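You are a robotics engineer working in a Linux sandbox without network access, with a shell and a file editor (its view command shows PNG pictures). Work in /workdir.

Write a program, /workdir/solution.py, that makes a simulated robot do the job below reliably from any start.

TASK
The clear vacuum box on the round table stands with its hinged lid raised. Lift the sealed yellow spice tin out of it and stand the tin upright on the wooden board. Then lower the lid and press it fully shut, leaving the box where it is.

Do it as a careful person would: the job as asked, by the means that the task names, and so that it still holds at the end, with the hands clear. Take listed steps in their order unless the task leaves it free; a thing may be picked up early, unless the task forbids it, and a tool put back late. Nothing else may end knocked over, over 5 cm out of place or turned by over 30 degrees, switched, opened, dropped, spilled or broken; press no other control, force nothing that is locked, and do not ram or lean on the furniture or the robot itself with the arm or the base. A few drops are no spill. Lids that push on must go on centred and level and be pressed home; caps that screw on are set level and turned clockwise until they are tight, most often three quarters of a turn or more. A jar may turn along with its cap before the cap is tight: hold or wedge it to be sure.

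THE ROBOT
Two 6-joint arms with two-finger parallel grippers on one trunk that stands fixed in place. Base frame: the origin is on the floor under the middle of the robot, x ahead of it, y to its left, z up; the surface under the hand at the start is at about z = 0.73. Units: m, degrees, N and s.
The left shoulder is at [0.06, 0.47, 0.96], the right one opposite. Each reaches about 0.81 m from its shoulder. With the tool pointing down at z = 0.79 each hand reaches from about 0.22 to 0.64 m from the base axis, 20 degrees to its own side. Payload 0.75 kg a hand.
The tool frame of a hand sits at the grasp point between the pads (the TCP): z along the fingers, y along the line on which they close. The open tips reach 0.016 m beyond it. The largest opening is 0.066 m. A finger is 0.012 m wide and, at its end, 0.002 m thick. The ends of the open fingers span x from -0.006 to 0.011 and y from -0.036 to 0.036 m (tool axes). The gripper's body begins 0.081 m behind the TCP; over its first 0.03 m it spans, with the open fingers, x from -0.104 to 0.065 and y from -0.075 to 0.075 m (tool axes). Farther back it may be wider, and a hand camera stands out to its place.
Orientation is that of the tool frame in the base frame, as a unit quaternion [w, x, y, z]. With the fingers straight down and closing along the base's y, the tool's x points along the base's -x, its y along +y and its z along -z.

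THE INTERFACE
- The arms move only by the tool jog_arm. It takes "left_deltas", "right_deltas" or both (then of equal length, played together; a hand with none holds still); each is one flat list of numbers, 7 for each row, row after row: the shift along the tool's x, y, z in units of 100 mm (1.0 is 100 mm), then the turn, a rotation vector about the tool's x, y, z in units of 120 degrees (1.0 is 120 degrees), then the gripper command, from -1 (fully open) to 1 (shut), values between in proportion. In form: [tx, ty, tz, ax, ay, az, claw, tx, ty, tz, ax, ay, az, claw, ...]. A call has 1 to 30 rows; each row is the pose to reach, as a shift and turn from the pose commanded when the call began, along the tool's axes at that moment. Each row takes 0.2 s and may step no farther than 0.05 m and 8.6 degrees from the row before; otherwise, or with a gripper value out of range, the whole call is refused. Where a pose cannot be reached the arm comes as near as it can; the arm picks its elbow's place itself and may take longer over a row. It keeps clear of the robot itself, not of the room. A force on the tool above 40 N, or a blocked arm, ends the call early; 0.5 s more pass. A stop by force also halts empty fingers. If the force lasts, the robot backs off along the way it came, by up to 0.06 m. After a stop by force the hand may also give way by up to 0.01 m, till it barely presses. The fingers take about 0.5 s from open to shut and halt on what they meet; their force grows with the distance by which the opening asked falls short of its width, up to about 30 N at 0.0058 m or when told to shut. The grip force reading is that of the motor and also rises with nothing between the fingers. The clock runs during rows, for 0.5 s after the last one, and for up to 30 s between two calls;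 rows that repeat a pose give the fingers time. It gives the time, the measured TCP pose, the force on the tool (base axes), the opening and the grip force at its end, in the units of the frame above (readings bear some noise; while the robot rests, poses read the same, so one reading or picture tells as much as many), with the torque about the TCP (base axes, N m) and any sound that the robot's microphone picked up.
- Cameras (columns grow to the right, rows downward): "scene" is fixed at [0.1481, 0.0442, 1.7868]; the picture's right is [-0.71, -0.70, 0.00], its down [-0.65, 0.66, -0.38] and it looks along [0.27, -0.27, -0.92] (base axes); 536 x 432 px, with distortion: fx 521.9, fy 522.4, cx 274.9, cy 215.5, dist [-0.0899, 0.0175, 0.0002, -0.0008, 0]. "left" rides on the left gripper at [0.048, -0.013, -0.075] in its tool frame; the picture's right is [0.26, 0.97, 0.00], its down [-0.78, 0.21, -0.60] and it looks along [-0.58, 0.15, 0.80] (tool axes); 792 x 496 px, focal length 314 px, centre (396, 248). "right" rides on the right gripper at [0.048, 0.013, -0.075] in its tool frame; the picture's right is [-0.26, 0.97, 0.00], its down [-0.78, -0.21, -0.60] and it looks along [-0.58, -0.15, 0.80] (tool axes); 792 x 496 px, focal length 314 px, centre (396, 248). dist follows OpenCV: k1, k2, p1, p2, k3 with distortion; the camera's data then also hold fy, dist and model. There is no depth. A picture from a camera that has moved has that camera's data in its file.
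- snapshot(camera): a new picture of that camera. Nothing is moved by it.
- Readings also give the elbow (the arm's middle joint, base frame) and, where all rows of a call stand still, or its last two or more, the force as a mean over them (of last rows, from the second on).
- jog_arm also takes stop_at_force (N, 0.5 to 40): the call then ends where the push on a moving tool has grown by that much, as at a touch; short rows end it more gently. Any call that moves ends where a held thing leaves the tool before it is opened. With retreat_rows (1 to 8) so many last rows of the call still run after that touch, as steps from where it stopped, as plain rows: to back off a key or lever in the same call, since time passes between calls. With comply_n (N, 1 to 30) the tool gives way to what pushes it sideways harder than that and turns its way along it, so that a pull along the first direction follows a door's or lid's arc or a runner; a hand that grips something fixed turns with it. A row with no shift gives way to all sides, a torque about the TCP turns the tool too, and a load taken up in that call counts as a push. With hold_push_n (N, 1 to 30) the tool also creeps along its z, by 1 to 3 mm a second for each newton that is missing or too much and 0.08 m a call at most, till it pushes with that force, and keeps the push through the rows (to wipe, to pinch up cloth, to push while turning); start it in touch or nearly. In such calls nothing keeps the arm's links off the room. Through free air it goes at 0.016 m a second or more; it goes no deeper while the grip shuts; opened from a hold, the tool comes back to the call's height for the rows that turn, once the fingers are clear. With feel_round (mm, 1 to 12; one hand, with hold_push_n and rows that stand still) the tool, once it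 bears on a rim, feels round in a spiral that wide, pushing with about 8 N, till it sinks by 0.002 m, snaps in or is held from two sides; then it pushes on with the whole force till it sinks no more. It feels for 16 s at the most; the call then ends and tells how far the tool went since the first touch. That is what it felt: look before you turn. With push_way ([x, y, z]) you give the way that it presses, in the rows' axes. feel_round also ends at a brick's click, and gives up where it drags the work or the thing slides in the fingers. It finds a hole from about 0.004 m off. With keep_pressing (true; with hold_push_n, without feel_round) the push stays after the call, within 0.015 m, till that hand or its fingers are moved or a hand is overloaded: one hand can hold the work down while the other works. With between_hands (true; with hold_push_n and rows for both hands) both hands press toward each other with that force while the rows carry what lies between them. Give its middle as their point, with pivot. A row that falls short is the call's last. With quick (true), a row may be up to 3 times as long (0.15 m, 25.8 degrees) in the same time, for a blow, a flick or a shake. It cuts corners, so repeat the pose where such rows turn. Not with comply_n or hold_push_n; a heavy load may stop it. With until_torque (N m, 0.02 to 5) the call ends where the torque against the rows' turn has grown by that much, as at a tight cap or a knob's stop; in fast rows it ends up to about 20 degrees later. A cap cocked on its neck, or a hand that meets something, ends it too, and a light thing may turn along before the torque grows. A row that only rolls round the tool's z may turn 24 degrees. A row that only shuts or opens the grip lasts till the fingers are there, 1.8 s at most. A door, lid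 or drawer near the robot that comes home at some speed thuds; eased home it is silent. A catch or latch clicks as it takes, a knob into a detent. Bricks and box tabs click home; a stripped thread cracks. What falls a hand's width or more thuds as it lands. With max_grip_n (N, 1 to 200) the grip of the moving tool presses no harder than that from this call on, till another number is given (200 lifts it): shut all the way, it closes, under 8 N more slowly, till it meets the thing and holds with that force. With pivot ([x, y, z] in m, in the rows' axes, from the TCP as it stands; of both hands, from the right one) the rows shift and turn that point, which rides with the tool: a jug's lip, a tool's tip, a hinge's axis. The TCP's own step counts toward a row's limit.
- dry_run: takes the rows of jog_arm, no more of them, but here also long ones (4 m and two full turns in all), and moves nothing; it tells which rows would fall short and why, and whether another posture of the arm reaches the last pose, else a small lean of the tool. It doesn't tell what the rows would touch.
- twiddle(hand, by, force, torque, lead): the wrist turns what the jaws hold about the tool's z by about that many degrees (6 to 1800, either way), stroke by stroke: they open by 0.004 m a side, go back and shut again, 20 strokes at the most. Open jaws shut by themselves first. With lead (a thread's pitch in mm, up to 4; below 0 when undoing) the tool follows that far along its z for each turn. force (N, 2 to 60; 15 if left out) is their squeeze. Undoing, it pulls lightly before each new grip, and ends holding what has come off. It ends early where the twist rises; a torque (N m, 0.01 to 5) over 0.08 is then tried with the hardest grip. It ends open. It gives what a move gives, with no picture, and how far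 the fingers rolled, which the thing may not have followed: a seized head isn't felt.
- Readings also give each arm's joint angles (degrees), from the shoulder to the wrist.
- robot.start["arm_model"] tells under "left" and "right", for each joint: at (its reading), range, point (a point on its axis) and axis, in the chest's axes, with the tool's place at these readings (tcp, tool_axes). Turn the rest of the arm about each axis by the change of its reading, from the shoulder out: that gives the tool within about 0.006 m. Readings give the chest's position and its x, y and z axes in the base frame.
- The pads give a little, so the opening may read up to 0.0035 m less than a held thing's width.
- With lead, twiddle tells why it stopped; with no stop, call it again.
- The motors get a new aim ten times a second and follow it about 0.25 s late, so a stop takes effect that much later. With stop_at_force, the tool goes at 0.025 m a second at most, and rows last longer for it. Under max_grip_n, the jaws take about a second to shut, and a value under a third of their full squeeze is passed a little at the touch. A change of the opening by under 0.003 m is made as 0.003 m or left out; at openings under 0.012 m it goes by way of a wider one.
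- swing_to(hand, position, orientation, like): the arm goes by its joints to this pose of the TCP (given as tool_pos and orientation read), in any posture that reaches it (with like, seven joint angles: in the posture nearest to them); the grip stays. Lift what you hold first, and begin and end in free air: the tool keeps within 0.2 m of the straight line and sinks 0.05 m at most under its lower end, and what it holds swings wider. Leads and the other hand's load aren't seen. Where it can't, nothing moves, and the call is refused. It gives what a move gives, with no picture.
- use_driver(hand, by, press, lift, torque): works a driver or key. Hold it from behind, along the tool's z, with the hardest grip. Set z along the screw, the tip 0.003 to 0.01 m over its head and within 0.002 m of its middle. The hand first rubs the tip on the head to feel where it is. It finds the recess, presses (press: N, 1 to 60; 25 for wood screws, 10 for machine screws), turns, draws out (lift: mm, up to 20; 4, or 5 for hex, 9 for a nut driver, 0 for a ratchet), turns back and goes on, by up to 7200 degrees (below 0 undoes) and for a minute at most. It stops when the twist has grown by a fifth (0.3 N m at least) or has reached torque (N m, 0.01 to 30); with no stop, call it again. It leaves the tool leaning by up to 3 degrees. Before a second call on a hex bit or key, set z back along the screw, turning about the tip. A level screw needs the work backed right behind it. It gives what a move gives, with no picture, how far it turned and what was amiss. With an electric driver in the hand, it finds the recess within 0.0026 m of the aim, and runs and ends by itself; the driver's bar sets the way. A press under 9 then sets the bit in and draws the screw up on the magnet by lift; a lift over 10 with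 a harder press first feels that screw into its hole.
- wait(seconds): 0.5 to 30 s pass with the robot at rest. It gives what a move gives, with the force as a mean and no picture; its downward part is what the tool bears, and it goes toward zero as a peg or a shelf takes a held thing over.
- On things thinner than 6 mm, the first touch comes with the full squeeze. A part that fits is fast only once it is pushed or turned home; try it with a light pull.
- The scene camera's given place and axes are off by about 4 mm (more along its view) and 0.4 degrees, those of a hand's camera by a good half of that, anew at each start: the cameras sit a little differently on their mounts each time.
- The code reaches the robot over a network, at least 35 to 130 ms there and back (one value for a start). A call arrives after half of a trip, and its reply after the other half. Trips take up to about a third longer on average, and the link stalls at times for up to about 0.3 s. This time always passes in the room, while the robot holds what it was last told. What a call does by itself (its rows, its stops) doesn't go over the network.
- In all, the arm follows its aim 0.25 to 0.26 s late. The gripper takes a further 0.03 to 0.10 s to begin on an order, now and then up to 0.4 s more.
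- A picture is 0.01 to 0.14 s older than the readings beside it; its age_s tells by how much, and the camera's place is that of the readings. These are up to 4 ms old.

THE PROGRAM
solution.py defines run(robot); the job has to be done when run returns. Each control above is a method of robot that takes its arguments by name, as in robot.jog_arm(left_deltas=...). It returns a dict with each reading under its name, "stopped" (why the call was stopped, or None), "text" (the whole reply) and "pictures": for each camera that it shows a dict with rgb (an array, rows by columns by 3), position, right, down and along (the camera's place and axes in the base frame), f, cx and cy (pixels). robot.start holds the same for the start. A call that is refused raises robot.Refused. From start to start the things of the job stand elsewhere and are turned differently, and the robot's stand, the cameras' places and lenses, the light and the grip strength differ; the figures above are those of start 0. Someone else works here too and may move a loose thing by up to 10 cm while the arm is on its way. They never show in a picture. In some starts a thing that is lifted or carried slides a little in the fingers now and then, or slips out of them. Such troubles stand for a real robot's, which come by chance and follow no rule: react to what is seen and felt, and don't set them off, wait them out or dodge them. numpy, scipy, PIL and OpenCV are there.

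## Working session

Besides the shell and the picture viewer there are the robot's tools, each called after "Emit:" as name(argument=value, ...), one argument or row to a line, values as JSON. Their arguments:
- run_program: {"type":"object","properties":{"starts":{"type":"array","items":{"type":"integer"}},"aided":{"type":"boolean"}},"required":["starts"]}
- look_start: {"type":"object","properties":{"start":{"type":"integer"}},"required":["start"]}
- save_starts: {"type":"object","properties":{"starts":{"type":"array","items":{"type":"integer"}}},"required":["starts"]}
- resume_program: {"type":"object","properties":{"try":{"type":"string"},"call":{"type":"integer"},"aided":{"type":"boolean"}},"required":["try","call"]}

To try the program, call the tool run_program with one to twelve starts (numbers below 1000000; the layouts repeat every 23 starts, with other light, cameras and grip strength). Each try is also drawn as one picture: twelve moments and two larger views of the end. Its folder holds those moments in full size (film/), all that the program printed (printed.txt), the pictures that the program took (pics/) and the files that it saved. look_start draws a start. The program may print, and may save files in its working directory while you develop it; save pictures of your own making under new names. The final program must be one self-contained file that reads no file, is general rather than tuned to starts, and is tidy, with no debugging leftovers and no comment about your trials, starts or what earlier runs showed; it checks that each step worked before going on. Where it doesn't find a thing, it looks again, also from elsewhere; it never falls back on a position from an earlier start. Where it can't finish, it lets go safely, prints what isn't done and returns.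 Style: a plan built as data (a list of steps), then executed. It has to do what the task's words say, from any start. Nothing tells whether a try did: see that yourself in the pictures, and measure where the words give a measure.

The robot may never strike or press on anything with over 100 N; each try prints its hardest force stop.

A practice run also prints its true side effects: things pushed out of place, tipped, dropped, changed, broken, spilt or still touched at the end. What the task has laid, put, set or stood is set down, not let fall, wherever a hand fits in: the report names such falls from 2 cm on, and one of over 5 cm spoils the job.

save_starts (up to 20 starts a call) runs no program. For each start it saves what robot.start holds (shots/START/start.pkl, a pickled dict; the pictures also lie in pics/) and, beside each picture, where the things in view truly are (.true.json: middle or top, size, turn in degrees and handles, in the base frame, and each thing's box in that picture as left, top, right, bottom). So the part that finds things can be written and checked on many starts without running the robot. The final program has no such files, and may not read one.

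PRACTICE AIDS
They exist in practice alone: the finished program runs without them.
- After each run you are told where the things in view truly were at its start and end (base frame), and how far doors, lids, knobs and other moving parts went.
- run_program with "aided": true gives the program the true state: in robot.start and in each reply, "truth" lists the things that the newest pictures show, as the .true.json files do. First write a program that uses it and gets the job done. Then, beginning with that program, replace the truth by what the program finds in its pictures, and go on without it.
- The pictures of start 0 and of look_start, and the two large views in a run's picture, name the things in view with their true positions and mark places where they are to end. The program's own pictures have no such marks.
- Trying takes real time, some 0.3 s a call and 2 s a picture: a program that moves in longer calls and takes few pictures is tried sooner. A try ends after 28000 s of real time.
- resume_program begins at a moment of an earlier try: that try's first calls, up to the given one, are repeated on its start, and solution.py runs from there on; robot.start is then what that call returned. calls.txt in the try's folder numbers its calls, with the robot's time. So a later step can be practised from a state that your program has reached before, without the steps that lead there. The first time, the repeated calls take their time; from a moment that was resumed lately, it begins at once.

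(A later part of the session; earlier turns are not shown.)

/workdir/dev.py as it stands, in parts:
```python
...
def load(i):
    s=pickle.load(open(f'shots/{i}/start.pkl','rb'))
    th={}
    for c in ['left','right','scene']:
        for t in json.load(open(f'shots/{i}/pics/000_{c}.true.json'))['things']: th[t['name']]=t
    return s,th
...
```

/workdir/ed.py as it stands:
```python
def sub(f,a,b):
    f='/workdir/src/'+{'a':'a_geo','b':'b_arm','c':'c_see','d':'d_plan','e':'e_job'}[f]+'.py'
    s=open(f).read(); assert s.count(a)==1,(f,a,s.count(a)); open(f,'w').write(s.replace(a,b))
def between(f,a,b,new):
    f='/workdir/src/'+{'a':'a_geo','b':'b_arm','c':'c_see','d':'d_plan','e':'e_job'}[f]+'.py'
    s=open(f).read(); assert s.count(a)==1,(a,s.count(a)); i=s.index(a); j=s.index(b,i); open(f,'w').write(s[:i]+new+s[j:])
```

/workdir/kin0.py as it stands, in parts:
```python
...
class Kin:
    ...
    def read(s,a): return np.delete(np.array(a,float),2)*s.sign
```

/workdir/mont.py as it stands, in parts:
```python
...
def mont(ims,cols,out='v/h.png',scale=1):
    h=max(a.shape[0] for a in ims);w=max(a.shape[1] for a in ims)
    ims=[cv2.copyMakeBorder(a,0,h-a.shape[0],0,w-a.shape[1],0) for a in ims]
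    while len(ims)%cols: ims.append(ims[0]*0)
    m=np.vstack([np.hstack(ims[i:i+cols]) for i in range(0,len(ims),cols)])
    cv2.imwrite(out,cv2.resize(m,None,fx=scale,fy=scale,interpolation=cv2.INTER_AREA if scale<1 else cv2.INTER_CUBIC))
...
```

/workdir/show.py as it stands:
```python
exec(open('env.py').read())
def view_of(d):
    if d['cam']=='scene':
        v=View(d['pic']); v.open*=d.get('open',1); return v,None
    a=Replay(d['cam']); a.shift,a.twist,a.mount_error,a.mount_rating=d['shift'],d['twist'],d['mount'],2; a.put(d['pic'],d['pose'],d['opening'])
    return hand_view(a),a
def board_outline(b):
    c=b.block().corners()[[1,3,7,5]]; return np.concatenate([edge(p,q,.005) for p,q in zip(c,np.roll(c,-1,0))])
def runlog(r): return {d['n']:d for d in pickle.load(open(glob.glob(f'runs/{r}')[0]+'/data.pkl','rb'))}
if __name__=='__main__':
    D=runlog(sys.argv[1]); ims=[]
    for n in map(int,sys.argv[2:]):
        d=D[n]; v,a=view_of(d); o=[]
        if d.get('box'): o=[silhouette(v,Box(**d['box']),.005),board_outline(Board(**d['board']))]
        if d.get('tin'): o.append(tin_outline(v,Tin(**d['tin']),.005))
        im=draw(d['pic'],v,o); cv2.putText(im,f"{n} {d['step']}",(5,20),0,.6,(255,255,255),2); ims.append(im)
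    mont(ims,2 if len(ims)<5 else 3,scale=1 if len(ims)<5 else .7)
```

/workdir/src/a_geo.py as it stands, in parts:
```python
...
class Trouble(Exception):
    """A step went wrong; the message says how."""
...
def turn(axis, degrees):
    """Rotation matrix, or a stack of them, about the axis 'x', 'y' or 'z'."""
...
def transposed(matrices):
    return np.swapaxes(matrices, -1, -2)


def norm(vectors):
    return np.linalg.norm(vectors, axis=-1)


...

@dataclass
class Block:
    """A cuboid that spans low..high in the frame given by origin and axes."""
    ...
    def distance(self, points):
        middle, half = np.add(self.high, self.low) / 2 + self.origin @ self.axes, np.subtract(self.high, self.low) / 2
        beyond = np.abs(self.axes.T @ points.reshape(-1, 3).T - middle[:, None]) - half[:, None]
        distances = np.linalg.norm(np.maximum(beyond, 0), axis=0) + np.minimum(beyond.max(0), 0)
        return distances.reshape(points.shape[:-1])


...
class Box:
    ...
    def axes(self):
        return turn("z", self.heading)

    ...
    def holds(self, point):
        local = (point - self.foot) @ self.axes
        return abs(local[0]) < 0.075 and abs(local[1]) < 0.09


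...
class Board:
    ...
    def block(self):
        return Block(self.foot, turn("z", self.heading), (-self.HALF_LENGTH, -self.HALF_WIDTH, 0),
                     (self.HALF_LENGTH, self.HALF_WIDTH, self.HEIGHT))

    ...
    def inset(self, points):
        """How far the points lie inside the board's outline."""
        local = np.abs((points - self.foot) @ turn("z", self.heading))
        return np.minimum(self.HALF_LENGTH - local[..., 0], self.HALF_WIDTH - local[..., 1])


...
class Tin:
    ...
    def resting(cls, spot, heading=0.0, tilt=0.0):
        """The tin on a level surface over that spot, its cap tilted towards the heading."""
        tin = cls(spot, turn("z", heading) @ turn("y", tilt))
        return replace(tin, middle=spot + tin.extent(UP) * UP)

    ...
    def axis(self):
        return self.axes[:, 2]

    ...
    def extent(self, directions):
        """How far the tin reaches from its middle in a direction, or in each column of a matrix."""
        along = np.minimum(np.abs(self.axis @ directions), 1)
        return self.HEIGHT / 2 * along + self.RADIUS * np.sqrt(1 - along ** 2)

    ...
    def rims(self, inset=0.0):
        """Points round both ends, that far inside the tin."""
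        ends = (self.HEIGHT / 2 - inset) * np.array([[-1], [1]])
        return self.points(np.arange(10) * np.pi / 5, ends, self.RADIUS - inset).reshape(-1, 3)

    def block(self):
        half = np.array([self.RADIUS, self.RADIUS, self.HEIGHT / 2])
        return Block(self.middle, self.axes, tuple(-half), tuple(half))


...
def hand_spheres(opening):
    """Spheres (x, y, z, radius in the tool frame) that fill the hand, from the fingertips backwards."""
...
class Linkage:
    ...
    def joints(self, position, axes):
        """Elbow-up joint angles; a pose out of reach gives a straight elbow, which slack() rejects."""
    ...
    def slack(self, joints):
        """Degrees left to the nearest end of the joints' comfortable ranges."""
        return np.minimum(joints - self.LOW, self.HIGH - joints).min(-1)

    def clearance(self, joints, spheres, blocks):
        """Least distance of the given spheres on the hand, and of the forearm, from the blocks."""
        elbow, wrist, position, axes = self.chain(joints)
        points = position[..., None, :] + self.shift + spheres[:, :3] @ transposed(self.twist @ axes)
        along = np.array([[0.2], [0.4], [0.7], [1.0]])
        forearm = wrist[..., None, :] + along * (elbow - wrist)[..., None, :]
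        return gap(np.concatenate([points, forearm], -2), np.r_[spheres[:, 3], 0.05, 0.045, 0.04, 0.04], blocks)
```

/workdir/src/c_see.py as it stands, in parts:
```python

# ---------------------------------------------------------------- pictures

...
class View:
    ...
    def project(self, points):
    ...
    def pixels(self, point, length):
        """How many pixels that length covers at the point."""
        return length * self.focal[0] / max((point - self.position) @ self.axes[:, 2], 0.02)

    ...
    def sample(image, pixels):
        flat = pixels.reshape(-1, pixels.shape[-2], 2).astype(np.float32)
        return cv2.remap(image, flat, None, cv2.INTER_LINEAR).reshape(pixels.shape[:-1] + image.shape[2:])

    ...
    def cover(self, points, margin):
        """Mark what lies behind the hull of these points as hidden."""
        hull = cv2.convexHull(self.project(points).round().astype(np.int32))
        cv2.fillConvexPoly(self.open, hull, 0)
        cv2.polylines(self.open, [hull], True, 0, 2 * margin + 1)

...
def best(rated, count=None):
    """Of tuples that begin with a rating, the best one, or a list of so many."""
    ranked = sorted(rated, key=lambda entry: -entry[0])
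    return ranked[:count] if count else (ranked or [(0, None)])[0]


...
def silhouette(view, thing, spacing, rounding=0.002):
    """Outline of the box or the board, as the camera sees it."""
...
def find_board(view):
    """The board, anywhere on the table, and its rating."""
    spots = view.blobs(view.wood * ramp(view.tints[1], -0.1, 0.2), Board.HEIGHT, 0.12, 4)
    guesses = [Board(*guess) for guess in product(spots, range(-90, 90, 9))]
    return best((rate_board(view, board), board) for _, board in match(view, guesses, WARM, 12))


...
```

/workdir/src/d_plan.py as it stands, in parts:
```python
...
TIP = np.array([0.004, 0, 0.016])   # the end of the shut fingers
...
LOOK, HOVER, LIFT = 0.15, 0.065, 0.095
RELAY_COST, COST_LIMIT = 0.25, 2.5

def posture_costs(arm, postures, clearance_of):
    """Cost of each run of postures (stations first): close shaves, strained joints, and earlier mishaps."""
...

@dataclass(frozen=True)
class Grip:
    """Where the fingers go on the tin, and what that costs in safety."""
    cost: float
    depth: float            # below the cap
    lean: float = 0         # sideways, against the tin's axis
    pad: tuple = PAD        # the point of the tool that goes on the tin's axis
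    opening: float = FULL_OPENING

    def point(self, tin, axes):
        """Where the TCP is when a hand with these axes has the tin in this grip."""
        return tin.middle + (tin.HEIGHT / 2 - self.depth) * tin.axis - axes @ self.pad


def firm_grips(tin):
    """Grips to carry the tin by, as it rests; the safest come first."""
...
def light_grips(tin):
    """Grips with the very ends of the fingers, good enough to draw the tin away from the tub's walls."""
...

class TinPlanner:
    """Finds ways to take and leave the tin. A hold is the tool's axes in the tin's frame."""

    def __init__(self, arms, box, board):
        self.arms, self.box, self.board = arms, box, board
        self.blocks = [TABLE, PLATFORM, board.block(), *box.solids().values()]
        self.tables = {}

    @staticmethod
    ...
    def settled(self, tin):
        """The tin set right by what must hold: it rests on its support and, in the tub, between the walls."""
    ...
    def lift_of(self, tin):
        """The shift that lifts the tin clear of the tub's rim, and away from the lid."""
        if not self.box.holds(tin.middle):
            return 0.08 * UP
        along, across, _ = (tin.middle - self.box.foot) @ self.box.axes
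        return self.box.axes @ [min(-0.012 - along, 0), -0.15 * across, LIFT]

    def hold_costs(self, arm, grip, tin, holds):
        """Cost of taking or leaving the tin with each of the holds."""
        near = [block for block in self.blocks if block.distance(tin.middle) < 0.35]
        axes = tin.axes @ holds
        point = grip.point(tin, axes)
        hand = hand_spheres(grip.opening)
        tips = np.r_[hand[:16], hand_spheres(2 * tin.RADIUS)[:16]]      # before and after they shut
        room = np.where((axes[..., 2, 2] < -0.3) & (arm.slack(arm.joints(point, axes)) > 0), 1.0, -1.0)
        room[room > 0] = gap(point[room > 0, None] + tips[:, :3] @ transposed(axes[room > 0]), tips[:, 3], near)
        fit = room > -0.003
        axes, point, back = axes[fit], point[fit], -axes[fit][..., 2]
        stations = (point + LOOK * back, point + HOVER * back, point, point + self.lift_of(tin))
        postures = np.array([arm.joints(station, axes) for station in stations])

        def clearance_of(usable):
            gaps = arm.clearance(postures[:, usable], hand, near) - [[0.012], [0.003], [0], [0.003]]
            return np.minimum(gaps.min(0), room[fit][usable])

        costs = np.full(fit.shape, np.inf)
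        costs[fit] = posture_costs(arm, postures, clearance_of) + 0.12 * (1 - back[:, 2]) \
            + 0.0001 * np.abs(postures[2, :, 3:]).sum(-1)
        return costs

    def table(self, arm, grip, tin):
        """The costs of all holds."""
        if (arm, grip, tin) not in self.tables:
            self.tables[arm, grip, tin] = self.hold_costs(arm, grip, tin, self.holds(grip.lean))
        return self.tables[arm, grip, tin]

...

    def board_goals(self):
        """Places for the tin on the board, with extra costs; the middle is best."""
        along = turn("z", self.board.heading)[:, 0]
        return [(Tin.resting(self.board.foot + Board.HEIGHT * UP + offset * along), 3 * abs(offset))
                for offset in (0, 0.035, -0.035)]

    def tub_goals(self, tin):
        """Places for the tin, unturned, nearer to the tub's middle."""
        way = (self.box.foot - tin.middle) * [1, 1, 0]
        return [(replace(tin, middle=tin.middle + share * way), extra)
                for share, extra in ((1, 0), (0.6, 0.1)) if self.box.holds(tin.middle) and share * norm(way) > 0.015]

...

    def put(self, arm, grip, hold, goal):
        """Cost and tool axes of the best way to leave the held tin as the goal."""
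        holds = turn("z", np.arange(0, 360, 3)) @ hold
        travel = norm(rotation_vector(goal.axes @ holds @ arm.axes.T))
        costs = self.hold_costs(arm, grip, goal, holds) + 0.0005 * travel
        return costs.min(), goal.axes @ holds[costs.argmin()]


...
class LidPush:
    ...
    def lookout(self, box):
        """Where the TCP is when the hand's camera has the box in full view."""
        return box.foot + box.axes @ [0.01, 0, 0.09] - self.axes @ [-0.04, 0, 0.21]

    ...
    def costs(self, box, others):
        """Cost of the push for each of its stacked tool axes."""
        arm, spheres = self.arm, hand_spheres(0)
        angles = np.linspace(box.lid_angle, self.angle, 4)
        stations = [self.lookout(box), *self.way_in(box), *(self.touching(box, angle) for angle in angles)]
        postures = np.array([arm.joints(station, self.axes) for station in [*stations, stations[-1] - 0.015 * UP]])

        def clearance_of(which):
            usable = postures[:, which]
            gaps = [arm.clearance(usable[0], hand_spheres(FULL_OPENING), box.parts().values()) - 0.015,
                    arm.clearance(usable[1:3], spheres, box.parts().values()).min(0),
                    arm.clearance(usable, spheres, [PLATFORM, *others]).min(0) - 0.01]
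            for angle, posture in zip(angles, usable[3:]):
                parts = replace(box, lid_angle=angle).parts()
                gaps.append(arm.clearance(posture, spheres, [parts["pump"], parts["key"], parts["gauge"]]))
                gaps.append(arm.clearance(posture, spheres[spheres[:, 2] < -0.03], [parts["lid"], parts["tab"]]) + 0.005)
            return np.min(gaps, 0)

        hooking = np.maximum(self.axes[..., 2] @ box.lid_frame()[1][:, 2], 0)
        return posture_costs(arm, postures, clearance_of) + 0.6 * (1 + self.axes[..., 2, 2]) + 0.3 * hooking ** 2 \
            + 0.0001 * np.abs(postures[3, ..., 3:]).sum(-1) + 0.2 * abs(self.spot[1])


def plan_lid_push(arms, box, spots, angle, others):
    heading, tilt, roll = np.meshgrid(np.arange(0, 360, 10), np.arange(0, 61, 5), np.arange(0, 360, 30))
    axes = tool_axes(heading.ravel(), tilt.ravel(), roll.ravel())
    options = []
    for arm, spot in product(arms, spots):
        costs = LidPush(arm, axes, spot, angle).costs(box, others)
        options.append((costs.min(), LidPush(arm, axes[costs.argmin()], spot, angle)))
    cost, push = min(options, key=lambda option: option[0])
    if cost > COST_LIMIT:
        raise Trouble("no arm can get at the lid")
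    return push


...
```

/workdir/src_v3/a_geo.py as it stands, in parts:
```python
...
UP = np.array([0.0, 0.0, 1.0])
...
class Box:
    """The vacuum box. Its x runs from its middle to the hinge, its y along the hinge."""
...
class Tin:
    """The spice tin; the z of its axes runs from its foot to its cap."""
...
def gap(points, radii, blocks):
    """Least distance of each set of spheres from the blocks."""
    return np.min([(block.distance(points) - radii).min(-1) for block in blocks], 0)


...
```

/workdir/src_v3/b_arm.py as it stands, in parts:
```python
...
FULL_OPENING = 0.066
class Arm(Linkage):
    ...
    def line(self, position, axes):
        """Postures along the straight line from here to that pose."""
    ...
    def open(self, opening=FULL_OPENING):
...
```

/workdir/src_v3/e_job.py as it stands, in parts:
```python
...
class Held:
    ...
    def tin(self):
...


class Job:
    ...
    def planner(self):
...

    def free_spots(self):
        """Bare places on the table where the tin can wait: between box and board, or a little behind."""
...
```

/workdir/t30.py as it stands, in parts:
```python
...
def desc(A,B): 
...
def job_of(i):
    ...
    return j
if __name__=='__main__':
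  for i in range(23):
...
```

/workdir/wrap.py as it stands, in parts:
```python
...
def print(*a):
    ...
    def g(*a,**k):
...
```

```bash
cd /workdir && cat > t46.py <<'E'
exec(open('t30.py').read().split("if __name__")[0])
for i in map(int,sys.argv[1:]):
    j=job_of(i); B=j.box; print('layout',i,B.foot[:2],B.heading)
    rows=[[] for _ in range(5)]
    for hd in (0,45,90,135,None):
        P=j.planner()
        for a,x in enumerate(np.linspace(1,-1,5)):
            s=''
            for y in np.linspace(1,-1,5):
                t=Tin.resting(B.foot+.006*UP,B.heading+(hd or 0),0 if hd is None else 90); play=Box.HALF_INSIDE-t.extent(B.axes[:,:2])
                t=replace(t,middle=t.middle+B.axes[:,:2]@(play*[x,y]))
                c,h=min((P.table(arm,g,t).min()+g.cost,arm.hand[0]) for g in firm_grips(t) for arm in j.arms)
                s+=f'{c:4.1f}{h}' if c<9.9 else '   - '
            rows[a].append(s)
    for r in rows: print(' | '.join(r),flush=True)
E
(python3 t46.py 0 19 8 1 > o1.txt &  python3 t46.py 10 12 5 13 > o2.txt; wait); cat o1.txt o2.txt
```

```text
layout 0 [ 0.573 -0.078] -45.0
 1.3r 1.1r 0.9r 6.4r   -  |  0.8r 0.7r 0.6r 1.0r 1.6r |    -    -    -    -  9.2r |  1.0r 0.8r 0.9r 0.8r 3.5r |  2.9r 0.9r 0.7r 1.0r 2.1r
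 1.2r 0.9r 0.8r 6.2r   -  |  0.8r 0.6r 0.5r 1.0r 2.0r |  2.7r 2.1r 1.6r 1.3r 1.2r |  0.9r 0.7r 0.7r 0.9r 3.6r |  0.9r 0.4r 0.4r 0.5r 0.9r
 1.2r 0.9r 0.7r 5.3l   -  |  0.6r 0.6r 0.6r 0.8r 2.0r |  2.3r 2.0r 1.9r 1.8r 1.9r |  0.8r 0.8r 0.8r 2.3r 4.3r |  0.9r 0.4r 0.4r 0.4r 0.8r
 1.2r 0.8r 0.7r 4.7l 5.1l |  0.7r 0.7r 0.6r 0.9r 2.5r |  4.7l 4.8l 4.0r 3.7r 3.6r |  0.9r 0.8r 1.2r 2.7r 3.9l |  1.0r 0.6r 0.6r 0.7r 1.0r
 1.2r 0.8r 0.8r 4.7l 5.4l |  0.8r 0.8r 0.9r 1.1r 3.3r |    -    -    -  5.7r 5.2r |  1.3r 1.3r 1.8r 4.1r 5.3r |  2.1r 1.0r 0.7r 1.0r 3.4l
layout 19 [0.523 0.043] -45.0
 2.0l 0.4l 0.5l 0.4l 2.0l |  0.6l 0.5l 0.5l 0.5l 0.5l |  8.9l 8.9l 8.9l 8.9l 8.9l |  0.6l 0.5l 0.5l 0.5l 0.6l |  2.1l 0.4l 0.2l 0.4l 2.1l
 1.5l 0.5l 0.4l 0.4l 2.0l |  0.7l 0.5l 0.5l 0.5l 0.6l |  1.1l 1.1l 1.1l 1.1l 1.1l |  0.7l 0.6l 0.6l 0.6l 0.8l |  0.8l 0.2l 0.1l 0.2l 0.8l
 1.9l 0.4l 0.2l 0.4l 2.0l |  1.0l 0.8l 0.7l 0.7l 0.8l |  2.6l 2.5l 2.5r 2.2r 2.2r |  0.8l 0.8l 0.7l 0.9l 1.1l |  0.7l 0.3l 0.1l 0.3l 0.7l
 1.6l 0.5l 0.2l 0.5l 2.0l |  1.7l 1.5l 1.3l 1.3l 1.3l |  3.8l 4.0l 4.3l 4.5l 4.5l |  1.3l 1.3l 1.3l 1.6l 1.9l |  1.1l 0.3l 0.2l 0.3l 1.1r
 1.9l 0.4l 0.3l 0.4l 2.0l |  2.2l 2.3l 2.3l 2.8l 3.4l |    -    -    -  5.7r 5.3r |  3.6l 3.1l 3.0l 2.4l 2.4l |  2.1l 0.4l 0.4l 0.4l 2.1l
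layout 8 [0.436 0.3  ] 0.0
 1.2l 0.3l 0.1l 0.4l 1.2l |  0.4l 0.4l 0.4l 0.4l 0.5l |  4.9l 5.6l 8.9l 8.9l 8.9l |  0.7l 0.7l 0.4l 0.4l 0.5l |  2.5l 0.3l 0.1l 0.5l 2.1l
 1.1l 0.3l 0.1l 0.4l 1.1l |  0.5l 0.4l 0.4l 0.4l 0.4l |  1.0l 1.0l 1.0l 1.0l 1.0l |  0.7l 0.6l 0.5l 0.5l 0.5l |  0.8l 0.2l 0.1l 0.3l 0.8l
 1.1l 0.2l 0.1l 0.3l 1.1l |  0.5l 0.5l 0.4l 0.4l 0.4l |  1.8l 1.8l 1.8l 1.8l 1.8l |  0.8l 0.6l 0.5l 0.5l 0.5l |  0.6l 0.2l 0.0l 0.2l 0.7l
 1.1l 0.2l 0.1l 0.3l 1.1l |  0.6l 0.6l 0.6l 0.7l 0.7l |  3.5l 3.5l 3.5l 3.3l 3.2l |  0.8l 0.8l 0.6l 0.6l 0.5l |  0.9l 0.3l 0.1l 0.3l 0.9l
 1.1l 0.3l 0.1l 0.4l 1.1l |  0.7l 0.7l 0.7l 0.7l 1.0l |  5.1l 5.6l   -    -    -  |  1.0l 0.8l 0.8l 0.8l 0.7l |  2.1l 0.3l 0.2l 0.4l 2.1l
layout 1 [0.443 0.052] -45.0
 1.2l 0.3l 0.3l 0.4l 1.2l |  0.5l 0.4l 0.4l 0.4l 0.4l |  5.4l 5.7l   -  9.2l 9.1l |  0.5l 0.4l 0.4l 0.4l 0.4l |  2.1l 0.3l 0.2l 0.3l 2.1l
 1.2l 0.3l 0.3l 0.4l 1.2l |  0.5l 0.4l 0.4l 0.4l 0.4l |  1.0l 1.0l 1.0l 1.0l 1.0l |  0.5l 0.4l 0.4l 0.4l 0.5l |  0.8l 0.2l 0.1l 0.2l 0.8l
 1.2l 0.3l 0.2l 0.4l 1.2l |  0.6l 0.5l 0.4l 0.4l 0.4l |  1.8l 1.8l 1.8l 1.8l 1.8l |  0.5l 0.5l 0.5l 0.5l 0.5l |  0.6l 0.2l 0.1l 0.2l 0.6l
 1.2l 0.4l 0.2l 0.5l 1.1l |  0.6l 0.6l 0.6l 0.7l 0.7l |  3.6l 3.6l 3.6l 3.5l 3.4l |  0.8l 0.8l 0.6l 0.6l 0.6l |  0.9l 0.3l 0.2l 0.3l 0.9l
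 1.2r 0.4l 0.3l 0.4l 1.1l |  0.8r 0.8l 0.8l 0.8l 1.0l |    -    -    -  5.7r 5.3r |  1.1l 0.8l 0.8l 0.8l 0.8l |  2.1l 0.4l 0.4l 0.4l 2.1l
layout 10 [ 0.569 -0.003] -45.0
 9.1l 1.2l 0.8l 1.2l   -  |  7.6l 2.6r 3.6r 4.1r 3.6r |    -    -    -    -    -  |  8.3l 6.8r 5.1r 5.0r 4.9r |  2.7l 0.7l 0.5l 0.7l 2.7r
   -  0.9l 0.6l 0.9l   -  |  3.4l 2.6r 3.4l 3.8l 4.0r |    -  7.3r 3.2r 2.7r 3.0r |  5.7l 4.4l 3.0r 3.4l 3.3l |  2.2l 0.5l 0.3l 0.5l 1.0r
 5.2l 0.9l 0.5l 0.9l 5.2l |  4.5l 2.6r 3.0r 4.7r 4.0r |  4.5r 4.4r 2.4r 2.2r 2.2r |  5.3l 5.1l 3.0r 4.5l 4.3r |  1.3r 0.5l 0.2l 0.5l 0.8r
 4.6l 0.9l 0.6l 0.9l 4.6l |  3.1l 3.1l 3.0r 3.2l 4.0l |  3.4l 4.6l 4.6l 4.8l 4.7l |  4.0l 2.9r 3.0l 3.0l 3.0l |  2.6l 0.5l 0.4l 0.5l 1.1r
 4.9l 1.1l 0.8l 1.1l 4.9l |  3.3l 3.3l 3.0r 3.5l 4.4l |    -    -    -  5.7r 5.3r |  4.4l 2.9r 3.3l 3.3l 3.3l |  2.4l 0.6l 0.6l 0.6l 2.5l
layout 12 [ 0.559 -0.064] -45.0
 1.2r 1.0r 0.9r 6.4r   -  |  0.8r 0.7r 0.6r 1.0r 1.7r |    -    -    -    -  9.3r |  1.0r 0.8r 0.8r 0.8r 3.5r |  2.9r 0.9r 0.7r 1.0r 2.1r
 1.2r 0.9r 0.8r 6.2r   -  |  0.8r 0.6r 0.5r 1.0r 2.0r |  2.7r 2.1r 1.6r 1.3r 1.2r |  0.9r 0.7r 0.6r 0.9r 3.5l |  0.9r 0.4r 0.4r 0.6r 0.9r
 1.2r 0.8r 0.7r 5.2l 5.3l |  0.6r 0.6r 0.6r 0.8r 2.0r |  2.3r 2.0r 1.9r 1.8r 1.9r |  0.8r 0.8r 0.8r 2.3r 4.3r |  0.9r 0.4r 0.4r 0.4r 0.8r
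 1.2r 0.8r 0.7r 3.9l 4.7l |  0.7r 0.7r 0.6r 0.9r 2.5r |  4.7l 4.9l 4.0r 3.7l 3.4l |  0.9r 0.8r 1.2r 2.7r 3.1l |  1.0r 0.6r 0.5r 0.7r 1.0r
 1.3r 0.8r 0.7r 3.7l 5.0l |  0.7r 0.8r 0.9r 1.1r 3.3r |    -    -    -  5.7r 5.2r |  1.2r 1.3r 1.7r 3.4l 3.4l |  2.1r 0.8l 0.7r 0.8l 3.1l
layout 5 [0.511 0.054] -45.0
 1.4l 0.4l 0.4l 0.4l 1.5l |  0.5l 0.5l 0.5l 0.5l 0.5l |  8.1l 9.0l 9.0l 9.0l 9.0l |  0.5l 0.4l 0.4l 0.4l 0.5l |  2.1l 0.4l 0.2l 0.4l 2.1l
 1.3l 0.5l 0.4l 0.4l 1.3l |  0.6l 0.5l 0.5l 0.4l 0.5l |  1.1l 1.1l 1.0l 1.0l 1.0l |  0.5l 0.5l 0.5l 0.5l 0.6l |  0.8l 0.2l 0.1l 0.2l 0.8l
 1.3l 0.4l 0.2l 0.4l 1.4l |  0.8l 0.6l 0.6l 0.6l 0.6l |  2.0l 2.0l 2.0l 2.0l 2.0l |  0.6l 0.6l 0.6l 0.7l 0.9l |  0.7l 0.3l 0.1l 0.3l 0.7l
 1.3l 0.5l 0.2l 0.5l 1.4l |  1.1l 1.0l 1.0l 1.0l 1.1l |  3.5l 4.0l 4.1l 4.4l 4.3l |  1.0l 1.0l 1.1l 1.1l 1.3l |  1.0l 0.3l 0.2l 0.3l 1.0l
 1.5l 0.4l 0.3l 0.4l 1.9l |  1.6l 1.4l 1.4l 1.5l 2.1l |    -    -    -  5.7r 5.3r |  2.2l 1.8l 1.7l 1.6l 1.9l |  2.1l 0.4l 0.4l 0.4l 2.1l
layout 13 [0.506 0.131] -45.0
 1.2l 0.5l 0.1l 0.3l 1.2l |  0.4l 0.4l 0.4l 0.4l 0.4l |  7.9l 5.8l 9.1l 9.3l   -  |  0.5l 0.4l 0.4l 0.4l 0.4l |  2.1l 0.4l 0.1l 0.3l 2.1l
 1.2l 0.5l 0.1l 0.3l 1.2l |  0.5l 0.4l 0.4l 0.4l 0.4l |  1.0l 1.0l 1.0l 1.0l 1.0l |  0.5l 0.4l 0.4l 0.4l 0.5l |  0.8l 0.2l 0.1l 0.2l 0.8l
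 1.1l 0.4l 0.1l 0.3l 1.2l |  0.5l 0.5l 0.4l 0.4l 0.4l |  1.8l 1.8l 1.8l 1.8l 1.8l |  0.5l 0.5l 0.5l 0.5l 0.6l |  0.6l 0.2l 0.1l 0.2l 0.6l
 1.1l 0.5l 0.2l 0.3l 1.2l |  0.6l 0.6l 0.6l 0.7l 0.7l |  3.2l 3.2l 3.3l 3.3l 3.4l |  0.8l 0.8l 0.7l 0.7l 0.6l |  0.9l 0.3l 0.1l 0.3l 0.9l
 1.1l 0.4l 0.3l 0.3l 1.2l |  0.7l 0.7l 0.7l 0.7l 1.0l |    -    -    -  5.8r 5.4r |  1.1l 0.8l 0.8l 0.8l 0.9l |  2.1l 0.4l 0.4l 0.4l 2.1l
```

```bash
cd /workdir && cat > t47.py <<'E'
exec(open('show.py').read().split("if __name__")[0])
for r in sorted(glob.glob('runs/01[2-9]*/data.pkl')):
    r=r.split('/')[1]; D=runlog(r); th={}; k=0
    for n,d in D.items():
        for t in d['truth'] or []: th[t['name']]=t
        if d['cam']=='scene' or 'cheese board' not in th or not d['step'].startswith('carry'): continue
        if not any(t['name']=='spice tin' for t in d['truth']): continue
        k+=1
        if k>1: continue
        v,a=view_of(d); b=th['cheese board']; T=Board(np.r_[b['centre'][:2],.73],b['yaw']); tin=Tin(**d['tin'])
        v.cover(tin.rims(),int(v.pixels(tin.middle,.004))); E=Board(**d['board'])
        t0=time.time(); ra,f=find_board(v); t0=time.time()-t0
        true=(np.array(th['spice tin']['centre'])-T.foot)*1000; R=turn('z',T.heading)
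        print(r,n,f'true off {(true@R).round()[:2]} h {true[2]:.0f} believed h {(tin.middle[2]-.73)*1000:.0f}',f'| rating {ra:.2f}',f and f'left after correction {((true-(tin.middle-f.foot)*1000)@R).round()[:2]} seen {v.sample(v.open,v.project(silhouette(v,E,.005)[:,0])).mean():.2f} {t0:.1f}s',flush=True)
E
python3 t47.py
```

```text
013_start10 26 true off [-3. -9.] h 122 believed h 119 | rating 0.02 left after correction [99.  3.] seen 0.10 0.5s
013_start11 7 true off [-0.  1.] h 126 believed h 129 | rating 0.04 left after correction [-39.   7.] seen 0.15 0.4s
013_start14 7 true off [-15.   5.] h 124 believed h 128 | rating 0.27 left after correction [-7.  4.] seen 0.36 0.5s
013_start5 25 true off [ 5. -7.] h 131 believed h 128 | rating 0.33 left after correction [2. 3.] seen 0.36 0.5s
013_start7 17 true off [ 4. -5.] h 125 believed h 127 | rating 0.31 left after correction [-6. -5.] seen 0.38 0.6s
013_start8 40 true off [-32. -86.] h 103 believed h 102 | rating 0.66 left after correction [-11.   0.] seen 0.38 0.4s
014_start10 12 true off [-1. -4.] h 125 believed h 126 | rating 0.02 left after correction [ 58. -12.] seen 0.11 0.5s
014_start12 9 true off [9. 3.] h 137 believed h 127 | rating 0.15 left after correction [ 9. -3.] seen 0.32 0.5s
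014_start14 16 true off [-14.   7.] h 126 believed h 128 | rating 0.25 left after correction [-6.  5.] seen 0.36 0.5s
014_start17 7 true off [ 5. -5.] h 123 believed h 129 | rating 0.13 left after correction [-52. -49.] seen 0.15 0.4s
014_start3 9 true off [-37.  35.] h 125 believed h 128 | rating 0.17 left after correction [-49. 147.] seen 0.12 0.4s
014_start8 8 true off [ 5. -2.] h 128 believed h 128 | rating 0.29 left after correction [-4. -1.] seen 0.31 0.5s
015_start1 42 true off [-14.   2.] h 124 believed h 128 | rating 0.10 left after correction [ 41. -19.] seen 0.15 0.4s
015_start13 18 true off [-4. 14.] h 124 believed h 127 | rating 0.37 left after correction [-5. -6.] seen 0.39 0.5s
015_start20 27 true off [  6. -23.] h 117 believed h 128 | rating 0.05 left after correction [283. 298.] seen 0.09 0.4s
015_start21 34 true off [ 10. -14.] h 114 believed h 127 | rating 0.10 left after correction [-229. -153.] seen 0.00 0.4s
017_start100 17 true off [  5. -10.] h 125 believed h 127 | rating 0.35 left after correction [-3. -1.] seen 0.34 0.5s
017_start102 22 true off [-31.  43.] h 125 believed h 126 | rating 0.09 left after correction [33. 52.] seen 0.08 0.5s
```

```bash
cd /workdir && cat > p5.py <<'E'
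from ed import *
# ---- planner
sub('d','RELAY_COST, COST_LIMIT = 0.25, 2.5','''EXTRA_MOVE = 0.25                   # the cost of handling the tin once more
COST_LIMIT, HOPELESS = 6.0, 12.0''')
sub('d','''    opening: float = FULL_OPENING

    def point(self, tin, axes):
        """Where the TCP is when a hand with these axes has the tin in this grip."""
        return tin.middle + (tin.HEIGHT / 2 - self.depth) * tin.axis - axes @ self.pad
''','''    opening: float = FULL_OPENING
    aside: tuple = (0, 0, 0)    # or that far beside it

    def point(self, tin, axes):
        """Where the TCP is when a hand with these axes has the tin in this grip."""
        return tin.middle + (tin.HEIGHT / 2 - self.depth) * tin.axis + self.aside - axes @ self.pad
''')
between('d','@dataclass\nclass Transfer','class TinPlanner','''def rolling_grips(way):
    """Shut fingertips on the shoulder of the lying tin, to roll it that way."""
    aside = tuple(Tin.RADIUS * (0.91 * UP - 0.42 * way))
    return [Grip(cost + 0.002 * abs(lean), depth, lean, tuple(TIP), 0, aside)
            for depth, cost in ((0.035, 0), (0.02, 0.15), (0.05, 0.15)) for lean in (0, 25, -25, 50, -50)]


@dataclass
class Transfer:
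    """One arm takes the tin from `start`, with that grip and those tool axes, and leaves it as `goal`."""
    arm: Arm
    grip: Grip
    axes: np.ndarray
    start: Tin
    goal: Tin
    cost: float


''')
between('d','    def hold_costs(','    def table(','''    def lookout(self):
        """The arm and the posture that give the steepest clear view into the tub."""
        axes, options = self.holds(0).reshape(-1, 3, 3), []
        for arm in self.arms:
            postures = arm.joints(self.box.foot + 0.05 * UP - LOOK * axes[..., 2], axes)
            gaps = arm.clearance(postures, hand_spheres(FULL_OPENING), self.blocks) - 0.025
            costs = posture_costs(arm, postures[None], gaps.__getitem__) + 1 + axes[..., 2, 2] + wrist_costs(postures)
            options.append((-costs.min(), arm, postures[costs.argmin()]))
        return best(options)[1:]

    def hold_costs(self, arm, grip, tin, holds):
        """Cost of taking or leaving the tin with each of the holds."""
        near = [block for block in self.blocks if block.distance(tin.middle) < 0.35]
        axes = tin.axes @ holds
        point = grip.point(tin, axes)
        hand = hand_spheres(grip.opening)
        tips = np.r_[hand[:16], hand_spheres(min(grip.opening, 2 * tin.RADIUS))[:16]]   # before and after they shut
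        room = np.where((axes[..., 2, 2] < -0.3) & (arm.slack(arm.joints(point, axes)) > 0), 1.0, -1.0)
        room[room > 0] = gap(point[room > 0, None] + tips[:, :3] @ transposed(axes[room > 0]), tips[:, 3], near)
        fit = room > -0.003
        axes, point, back = axes[fit], point[fit], -axes[fit][..., 2]
        stations = (point + LOOK * back, point + HOVER * back, point, point + self.lift_of(tin))
        postures = np.array([arm.joints(station, axes) for station in stations])

        def clearance_of(usable):
            coming = arm.clearance(postures[:2, usable], hand_spheres(FULL_OPENING), near) - [[0.012], [0.003]]
            there = arm.clearance(postures[2:, usable], hand, near) - [[0], [0.003]]
            return np.min([*coming, *there, room[fit][usable]], 0)

        costs = np.full(fit.shape, np.inf)
        costs[fit] = posture_costs(arm, postures, clearance_of) + 0.12 * (1 - back[:, 2]) + wrist_costs(postures[2])
        return costs

''')
sub('d','''@dataclass(frozen=True)
class Grip:''','''def wrist_costs(postures):
    return 0.0001 * np.abs(postures[..., 3:]).sum(-1)


@dataclass(frozen=True)
class Grip:''')
sub('d','''            + 0.0001 * np.abs(postures[3, ..., 3:]).sum(-1) + 0.2 * abs(self.spot[1])''','''            + wrist_costs(postures[3]) + 0.2 * abs(self.spot[1])''')
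between('d','    def tub_goals(','    def put(','''    def awkwardness(self, tin):
        """The cost of the best firm grip on the tin."""
        cheapest = HOPELESS
        for grip, arm in product(firm_grips(tin), self.arms):
            if grip.cost < cheapest:
                cheapest = min(cheapest, self.table(arm, grip, tin).min() + grip.cost)
        return cheapest

    def nudges(self, tin):
        """Ways to shift the tin within the tub: the grips for it, where the hand leads it, and where it ends."""
        lying, box = 30 < tin.tilt < 150, self.box
        for side, length in product((1, -1) if lying else (), (0.015, 0.025)):
            way = side * np.cross(tin.axis, UP) / norm(tin.axis[:2])
            led, end = (replace(tin, middle=tin.middle + share * length * way) for share in (2, 1))
            yield rolling_grips(way), led, self.settled(end)     # a rolling tin goes half as far as the finger
        middle = np.r_[box.foot[:2], tin.middle[2]]
        places = ((middle + tin.middle) / 2, middle, middle + 0.015 * box.axes[:, 0])
        for place, angle in product(places, (0, 30, -30, 60, -60) if lying else (0,)):
            end = self.settled(Tin(place, turn("z", angle) @ tin.axes))
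            yield light_grips(tin), end, end

    def nudge(self, tin):
        """The cheapest way to shift the tin in the tub that makes it enough easier to take, or None."""
        cheapest, limit = None, self.awkwardness(tin) - EXTRA_MOVE
        if limit > EXTRA_MOVE:
            options = [(-self.awkwardness(end), grips, led) for grips, led, end in self.nudges(tin)]
            for ease, grips, led in best(options, 8):
                transfer = self.transfer(tin, grips, [(led, 0)], min(limit + ease, COST_LIMIT))
                if transfer:
                    cheapest, limit = transfer, transfer.cost - ease
        return cheapest

    def transfers(self, tin, spots):
        """Stand the tin on the board in one go or, if that is safer, by way of one of these free spots.

        Where the tub's walls leave too little room for that, the tin is only shifted away from them.
        """
        tin, goals = self.settled(tin), self.board_goals()
        nudge = self.box.holds(tin.middle) and self.nudge(tin)
        if nudge:
            return [nudge]
        direct = self.transfer(tin, firm_grips(tin), goals, COST_LIMIT)
        chosen, limit = ([direct], direct.cost) if direct else (None, COST_LIMIT)
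        attitudes = [(0, 0)] + [(heading, 90) for heading in range(0, 360, 45) if tin.tilt > 30]
        for spot, attitude in product(spots, attitudes):
            if limit < EXTRA_MOVE + 0.1:
                break
            stopover = Tin.resting(spot, *attitude)
            second = self.transfer(stopover, firm_grips(stopover)[:1], goals, min(limit - EXTRA_MOVE, 0.6))
            first = second and self.transfer(tin, firm_grips(tin), [(stopover, 0)], limit - EXTRA_MOVE - second.cost)
            if first:
                chosen, limit = [first, second], first.cost + second.cost + EXTRA_MOVE - 0.05
        if not chosen:
            raise Trouble("no arm can get a safe grip on the tin")
        return chosen

''')
sub('d','''    if cost > COST_LIMIT:
        raise Trouble("no arm can get at the lid")''','''    if cost > COST_LIMIT / 2:
        raise Trouble("no arm can get at the lid")''')
E
python3 p5.py
cat > t48.py <<'E'
exec(open('t30.py').read().split("if __name__")[0])
def where(t,B):
    p=(t.middle-B.foot)@B.axes*1000; a=t.axis@B.axes
    return f'({p[0]:.0f},{p[1]:.0f},'+(f'{np.degrees(np.arctan2(a[1],a[0])):.0f})' if 30<t.tilt<150 else 'up)' if t.tilt<30 else 'down)')
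def chain(j,t,sp):
    B=j.box; s=where(t,B); t0=time.time()
    for k in range(6):
        P=j.planner()
        try: T=P.transfers(t,sp)
        except Trouble: s+=f' NONE (awk {P.awkwardness(t):.1f})'; break
        x=T[0]
        if not B.holds(x.goal.middle): s+=f" {'relay' if len(T)>1 else 'go'} {x.arm.hand[0]} {x.cost:.1f}"; break
        t=x.goal if x.grip.opening else P.settled(replace(x.goal,middle=(x.goal.middle+x.start.middle)/2))
        s+=f" {'hop' if x.grip.opening else 'roll'} {x.arm.hand[0]} {x.cost:.1f} {where(t,B)}"
    print(s,f'{time.time()-t0:.0f}s',flush=True)
def place(B,x,y,hd,tilt=90):
    t=Tin.resting(B.foot+.006*UP,B.heading+hd,tilt); play=Box.HALF_INSIDE-t.extent(B.axes[:,:2])
    return replace(t,middle=t.middle+B.axes[:,:2]@(play*[x,y]))
if __name__=='__main__':
  for i in map(int,sys.argv[1:]):
    j=job_of(i); B,D=j.box,j.board; print('layout',i)
    b=D.foot-B.foot; bh=np.cross(b,UP)/norm(b); bh*=np.sign(bh@B.foot)
    sp=j.free_spots() or [B.foot+.62*b+.06*bh]
    for c in [(1,0,90),(-1,0,-90),(-.6,.3,90),(0,0,90),(0,1,0),(0,-1,180),(-1,-1,0),(0,0,45),(-1,-1,135),(-1,1,-135),(1,1,0,0),(-1,-1,0,0),(.4,.2,0,0),(0,0,0,180)]:
        chain(j,place(B,*c),sp)
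E
(timeout 560 python3 t48.py 19 1 > o1.txt &  timeout 560 python3 t48.py 10 0 > o2.txt; wait); cat o1.txt o2.txt
```

```text
layout 19
(37,0,90) hop l 1.9 (19,0,30) relay l 0.5 17s
(-37,0,-90) hop l 3.1 (15,0,-30) relay l 0.6 15s
(-22,14,90) NONE (awk 11.4) 17s
(0,0,90) hop l 1.8 (15,0,30) relay l 0.6 16s
(0,54,0) relay l 2.3 13s
(0,-54,180) roll l 0.2 (0,-29,180) go l 0.8 13s
(-28,-54,0) roll l 0.3 (-28,-29,0) relay l 1.0 15s
(0,0,45) relay l 1.1 13s
(-20,-37,135) hop l 1.2 (15,0,-165) go l 0.5 13s
(-20,37,-135) hop l 1.1 (15,0,165) go l 0.4 13s
(37,54,up) hop l 1.0 (15,0,up) go l 0.4 4s
(-37,-54,up) hop l 1.4 (0,0,up) go l 0.5 5s
(15,11,up) go l 0.5 2s
(0,0,down) relay l 0.8 21s
layout 1
(37,-0,90) hop l 1.8 (15,-0,30) relay r 1.4 37s
(-37,0,-90) hop l 3.1 (15,-0,-30) relay r 1.2 31s
(-22,14,90) hop l 3.3 (15,-0,30) relay r 1.4 37s
(0,0,90) hop l 1.1 (15,-0,30) relay r 1.4 37s
(0,54,0) relay r 1.2 27s
(0,-54,180) go l 3.4 19s
(-28,-54,0) roll l 0.2 (-28,-29,0) NONE (awk 0.4) 18s
(0,0,45) relay r 0.8 24s
(-20,-37,135) go l 1.4 21s
(-20,37,-135) go r 1.1 16s
(37,54,up) hop l 0.9 (15,-0,up) go r 0.6 7s
(-37,-54,up) hop l 1.2 (0,0,up) go r 0.5 8s
(15,11,up) go r 0.6 4s
(0,0,down) relay r 0.9 15s
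layout 10
(37,0,90) NONE (awk 9.0) 8s
(-37,-0,-90) hop r 4.0 (15,0,-90) go r 2.2 15s
(-22,14,90) NONE (awk 10.7) 11s
(0,0,90) relay r 2.5 12s
(0,54,0) roll l 0.4 (0,29,0) roll l 0.2 (0,4,0) relay l 2.8 18s
(-0,-54,180) roll l 0.4 (-0,-29,180) roll l 0.2 (-0,-14,180) go l 0.7 18s
(-28,-54,0) roll l 0.7 (-28,-29,0) NONE (awk 1.3) 15s
(0,0,45) relay r 3.1 11s
(-20,-37,135) go l 3.4 7s
(-20,37,-135) go l 3.4 8s
(37,54,up) hop l 2.1 (15,0,up) go l 0.3 2s
(-37,-54,up) hop l 1.7 (-18,-27,up) go l 0.6 4s
(15,11,up) go l 0.4 1s
(0,0,down) relay r 0.9 12s
layout 0
(37,0,90) hop r 2.2 (15,0,120) relay r 1.0 35s
(-37,-0,-90) hop r 3.5 (15,0,-60) relay r 0.9 28s
(-22,14,90) hop r 5.5 (-11,7,30) relay r 0.6 32s
(0,0,90) relay r 2.0 22s
(0,54,0) relay r 1.3 19s
(-0,-54,180) hop r 3.2 (15,0,150) relay r 0.7 31s
(-28,-54,0) hop r 3.2 (15,0,-60) relay r 0.9 32s
(0,0,45) relay r 0.6 25s
(-20,-37,135) relay r 5.3 15s
(-20,37,-135) go r 0.9 15s
(37,54,up) hop r 1.2 (15,0,up) go r 0.4 8s
(-37,-54,up) hop r 1.8 (0,0,up) go r 0.4 7s
(15,11,up) go r 0.4 3s
(0,0,down) relay r 0.8 22s
```

```bash
cd /workdir && cat > p6.py <<'E'
from ed import *
sub('d','''            for ease, grips, led in best(options, 8):
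                transfer = self.transfer(tin, grips, [(led, 0)], min(limit + ease, COST_LIMIT))
                if transfer:
                    cheapest, limit = transfer, transfer.cost - ease
''','''            for after, grips, led in sorted(options, key=lambda option: option[0]):
                transfer = self.transfer(tin, grips, [(led, 0)], min(limit - after, COST_LIMIT))
                if transfer:
                    cheapest, limit = transfer, transfer.cost + after
''')
sub('d','[(-self.awkwardness(end), grips, led)','[(self.awkwardness(end), grips, led)')
between('d','    def transfers(','    def put(','''    def goals(self, spots, lying):
        """Places for the tin, with extra costs: on the board, or on a free spot from where it can go on."""
        along = turn("z", self.board.heading)[:, 0]
        final = [(Tin.resting(self.board.foot + Board.HEIGHT * UP + offset * along), 3 * abs(offset))
                 for offset in (0, 0.035, -0.035)]
        attitudes, stopovers = [(0, 0)] + [(heading, 90) for heading in range(0, 360, 45) if lying], []
        for spot, attitude in product(spots, attitudes):
            stopover = Tin.resting(spot, *attitude)
            onward = self.transfer(stopover, firm_grips(stopover)[:1], final, 1)
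            stopovers.append((stopover, EXTRA_MOVE + (onward.cost if onward else 1)))
        return final + sorted(stopovers, key=lambda goal: goal[1])

    def next_transfer(self, tin, spots):
        """Take the tin to the best of its goals or, if the tub's walls leave too little room, away from those."""
        tin = self.settled(tin)
        transfer = self.box.holds(tin.middle) and self.nudge(tin) \\
            or self.transfer(tin, firm_grips(tin), self.goals(spots, tin.tilt > 30), COST_LIMIT)
        if not transfer:
            raise Trouble("no arm can get a safe grip on the tin")
        return transfer

''')
between('d','    def board_goals(','    def awkwardness(','')
E
python3 p6.py
python3 - <<'E'
s=open('/workdir/t48.py').read()
s=s.replace("T=P.transfers(t,sp)","x=P.next_transfer(t,sp)").replace("        x=T[0]\n","")
s=s.replace('''        if not B.holds(x.goal.middle): s+=f" {'relay' if len(T)>1 else 'go'} {x.arm.hand[0]} {x.cost:.1f}"; break
''','''        if j.board.inset(x.goal.middle)>0: s+=f" GO {x.arm.hand[0]} {x.cost:.1f}"; break
        if not B.holds(x.goal.middle): s+=f" relay {x.arm.hand[0]} {x.cost:.1f} {x.goal.tilt:.0f}"; t=x.goal; continue
''').replace('range(6)','range(8)')
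open('/workdir/t48.py','w').write(s)
E
(timeout 560 python3 t48.py 19 1 > o1.txt &  timeout 560 python3 t48.py 10 0 > o2.txt; wait); cat o1.txt o2.txt
```

```text
layout 19
(37,0,90) hop l 1.9 (19,0,30) relay l 0.9 90 GO r 0.2 23s
(-37,0,-90) hop l 3.1 (15,0,-30) relay l 1.0 90 GO r 0.2 18s
(-22,14,90) roll l 0.3 (-7,13,90) roll l 0.3 (18,13,90) relay l 2.0 90 GO r 0.3 52s
(0,0,90) roll l 0.3 (25,-0,90) relay l 2.0 90 GO r 0.3 38s
(0,54,0) roll l 0.2 (0,29,0) relay l 1.0 90 GO r 0.2 20s
(0,-54,180) roll l 0.2 (0,-29,180) GO l 0.8 17s
(-28,-54,0) roll l 0.3 (-28,-29,0) relay l 1.4 90 GO r 0.2 19s
(0,0,45) relay l 1.7 90 GO r 0.2 18s
(-20,-37,135) roll l 0.3 (-2,-19,135) roll l 0.2 (15,-2,135) GO l 0.9 31s
(-20,37,-135) roll l 0.3 (-2,19,-135) GO l 1.6 22s
(37,54,up) hop l 1.0 (15,0,up) GO l 0.4 5s
(-37,-54,up) hop l 1.4 (0,0,up) GO l 0.5 6s
(15,11,up) GO l 0.5 2s
(0,0,down) relay l 1.2 90 GO r 0.2 14s
layout 1
(37,-0,90) hop l 1.8 (15,-0,30) relay r 1.8 90 GO r 0.2 37s
(-37,0,-90) hop l 3.1 (15,-0,-30) relay r 1.6 90 GO r 0.2 31s
(-22,14,90) roll l 0.2 (-7,14,90) roll l 0.1 (8,13,90) GO l 2.2 58s
(0,0,90) hop l 1.1 (15,-0,30) relay r 1.8 90 GO r 0.2 39s
(0,54,0) roll l 0.2 (0,29,0) relay r 1.8 90 GO r 0.2 28s
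(0,-54,180) roll l 0.2 (0,-29,180) GO l 1.0 14s
(-28,-54,0) roll l 0.2 (-28,-29,0) NONE (awk 0.4) 18s
(0,0,45) relay r 1.2 90 GO r 0.2 12s
(-20,-37,135) GO l 1.4 11s
(-20,37,-135) GO r 1.1 11s
(37,54,up) hop l 0.9 (15,-0,up) GO r 0.6 6s
(-37,-54,up) hop l 1.2 (0,0,up) GO r 0.5 6s
layout 10
(37,0,90) roll r 1.0 (12,0,90) relay r 3.8 90 GO r 0.2 24s
(-37,-0,-90) hop r 4.0 (15,0,-90) GO r 2.2 16s
(-22,14,90) roll r 0.6 (-7,13,90) relay r 4.3 90 GO r 0.2 26s
(0,0,90) relay r 2.9 90 GO r 0.2 14s
(0,54,0) roll l 0.4 (0,29,0) roll l 0.2 (0,4,0) relay l 3.5 90 GO r 0.5 32s
(-0,-54,180) roll l 0.4 (-0,-29,180) roll l 0.2 (-0,-14,180) GO l 0.7 24s
(-28,-54,0) roll l 0.7 (-28,-29,0) NONE (awk 1.3) 18s
(0,0,45) relay r 3.5 90 GO r 0.2 15s
(-20,-37,135) GO l 3.4 8s
(-20,37,-135) GO l 3.4 8s
(37,54,up) hop l 2.1 (15,0,up) GO l 0.3 3s
(-37,-54,up) hop l 1.7 (-18,-27,up) GO l 0.6 4s
(15,11,up) GO l 0.4 1s
(0,0,down) relay r 1.4 90 GO r 0.2 15s
layout 0
(37,0,90) roll r 0.5 (22,0,90) relay r 2.6 90 GO r 0.2 36s
(-37,-0,-90) hop r 3.5 (15,0,-60) relay r 1.4 90 GO r 0.2 26s
(-22,14,90) roll r 0.4 (-7,13,90) roll r 0.3 (8,13,90) relay r 1.8 90 GO r 0.2 47s
(0,0,90) relay r 2.4 90 GO r 0.2 28s
(0,54,0) relay r 1.7 90 GO r 0.2 20s
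(-0,-54,180) hop r 3.2 (15,0,150) relay r 1.1 90 GO r 0.2 26s
(-28,-54,0) hop r 3.2 (15,0,-60) relay r 1.4 90 GO r 0.2 29s
(0,0,45) relay r 1.0 90 GO r 0.2 23s
(-20,-37,135) roll r 0.3 (-2,-19,135) roll r 0.2 (15,-2,135) relay r 1.2 90 GO r 0.2 34s
(-20,37,-135) GO r 0.9 8s
(37,54,up) hop r 1.2 (15,0,up) GO r 0.4 4s
(-37,-54,up) hop r 1.8 (0,0,up) GO r 0.4 5s
(15,11,up) GO r 0.4 2s
(0,0,down) relay r 1.3 90 GO r 0.2 20s
```

```bash
cd /workdir && cat > t49.py <<'E'
exec(open('t30.py').read().split("if __name__")[0])
ims=[]
for i in range(23):
    j=job_of(i); s,_=load(i); v=j.table_view
    x,y=np.meshgrid(np.arange(.95,.05,-.0035),np.arange(.55,-.55,-.0035),indexing='ij'); P=np.stack([x,y,x*0+.73],-1)
    im=(255*(v.sample(s['pictures']['scene']['rgb'],v.project(P))[...,::-1]/255.)**.7).astype('uint8').copy()
    px=lambda p:(int((.55-p[1])/.0035),int((.95-p[0])/.0035))
    v.open[:]=1
    for p in j.free_spots(): cv2.circle(im,px(p),8,(0,255,0),1)
    cv2.circle(im,px([.33,0]),2,(255,255,255),-1); cv2.line(im,px([.2,.5]),px([.2,-.5]),(255,255,0),1)
    cv2.putText(im,str(i),(3,16),0,.6,(255,255,255),2); ims.append(im)
mont(ims,6,scale=.9)
E
python3 t49.py
```

```text
(no output)
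```

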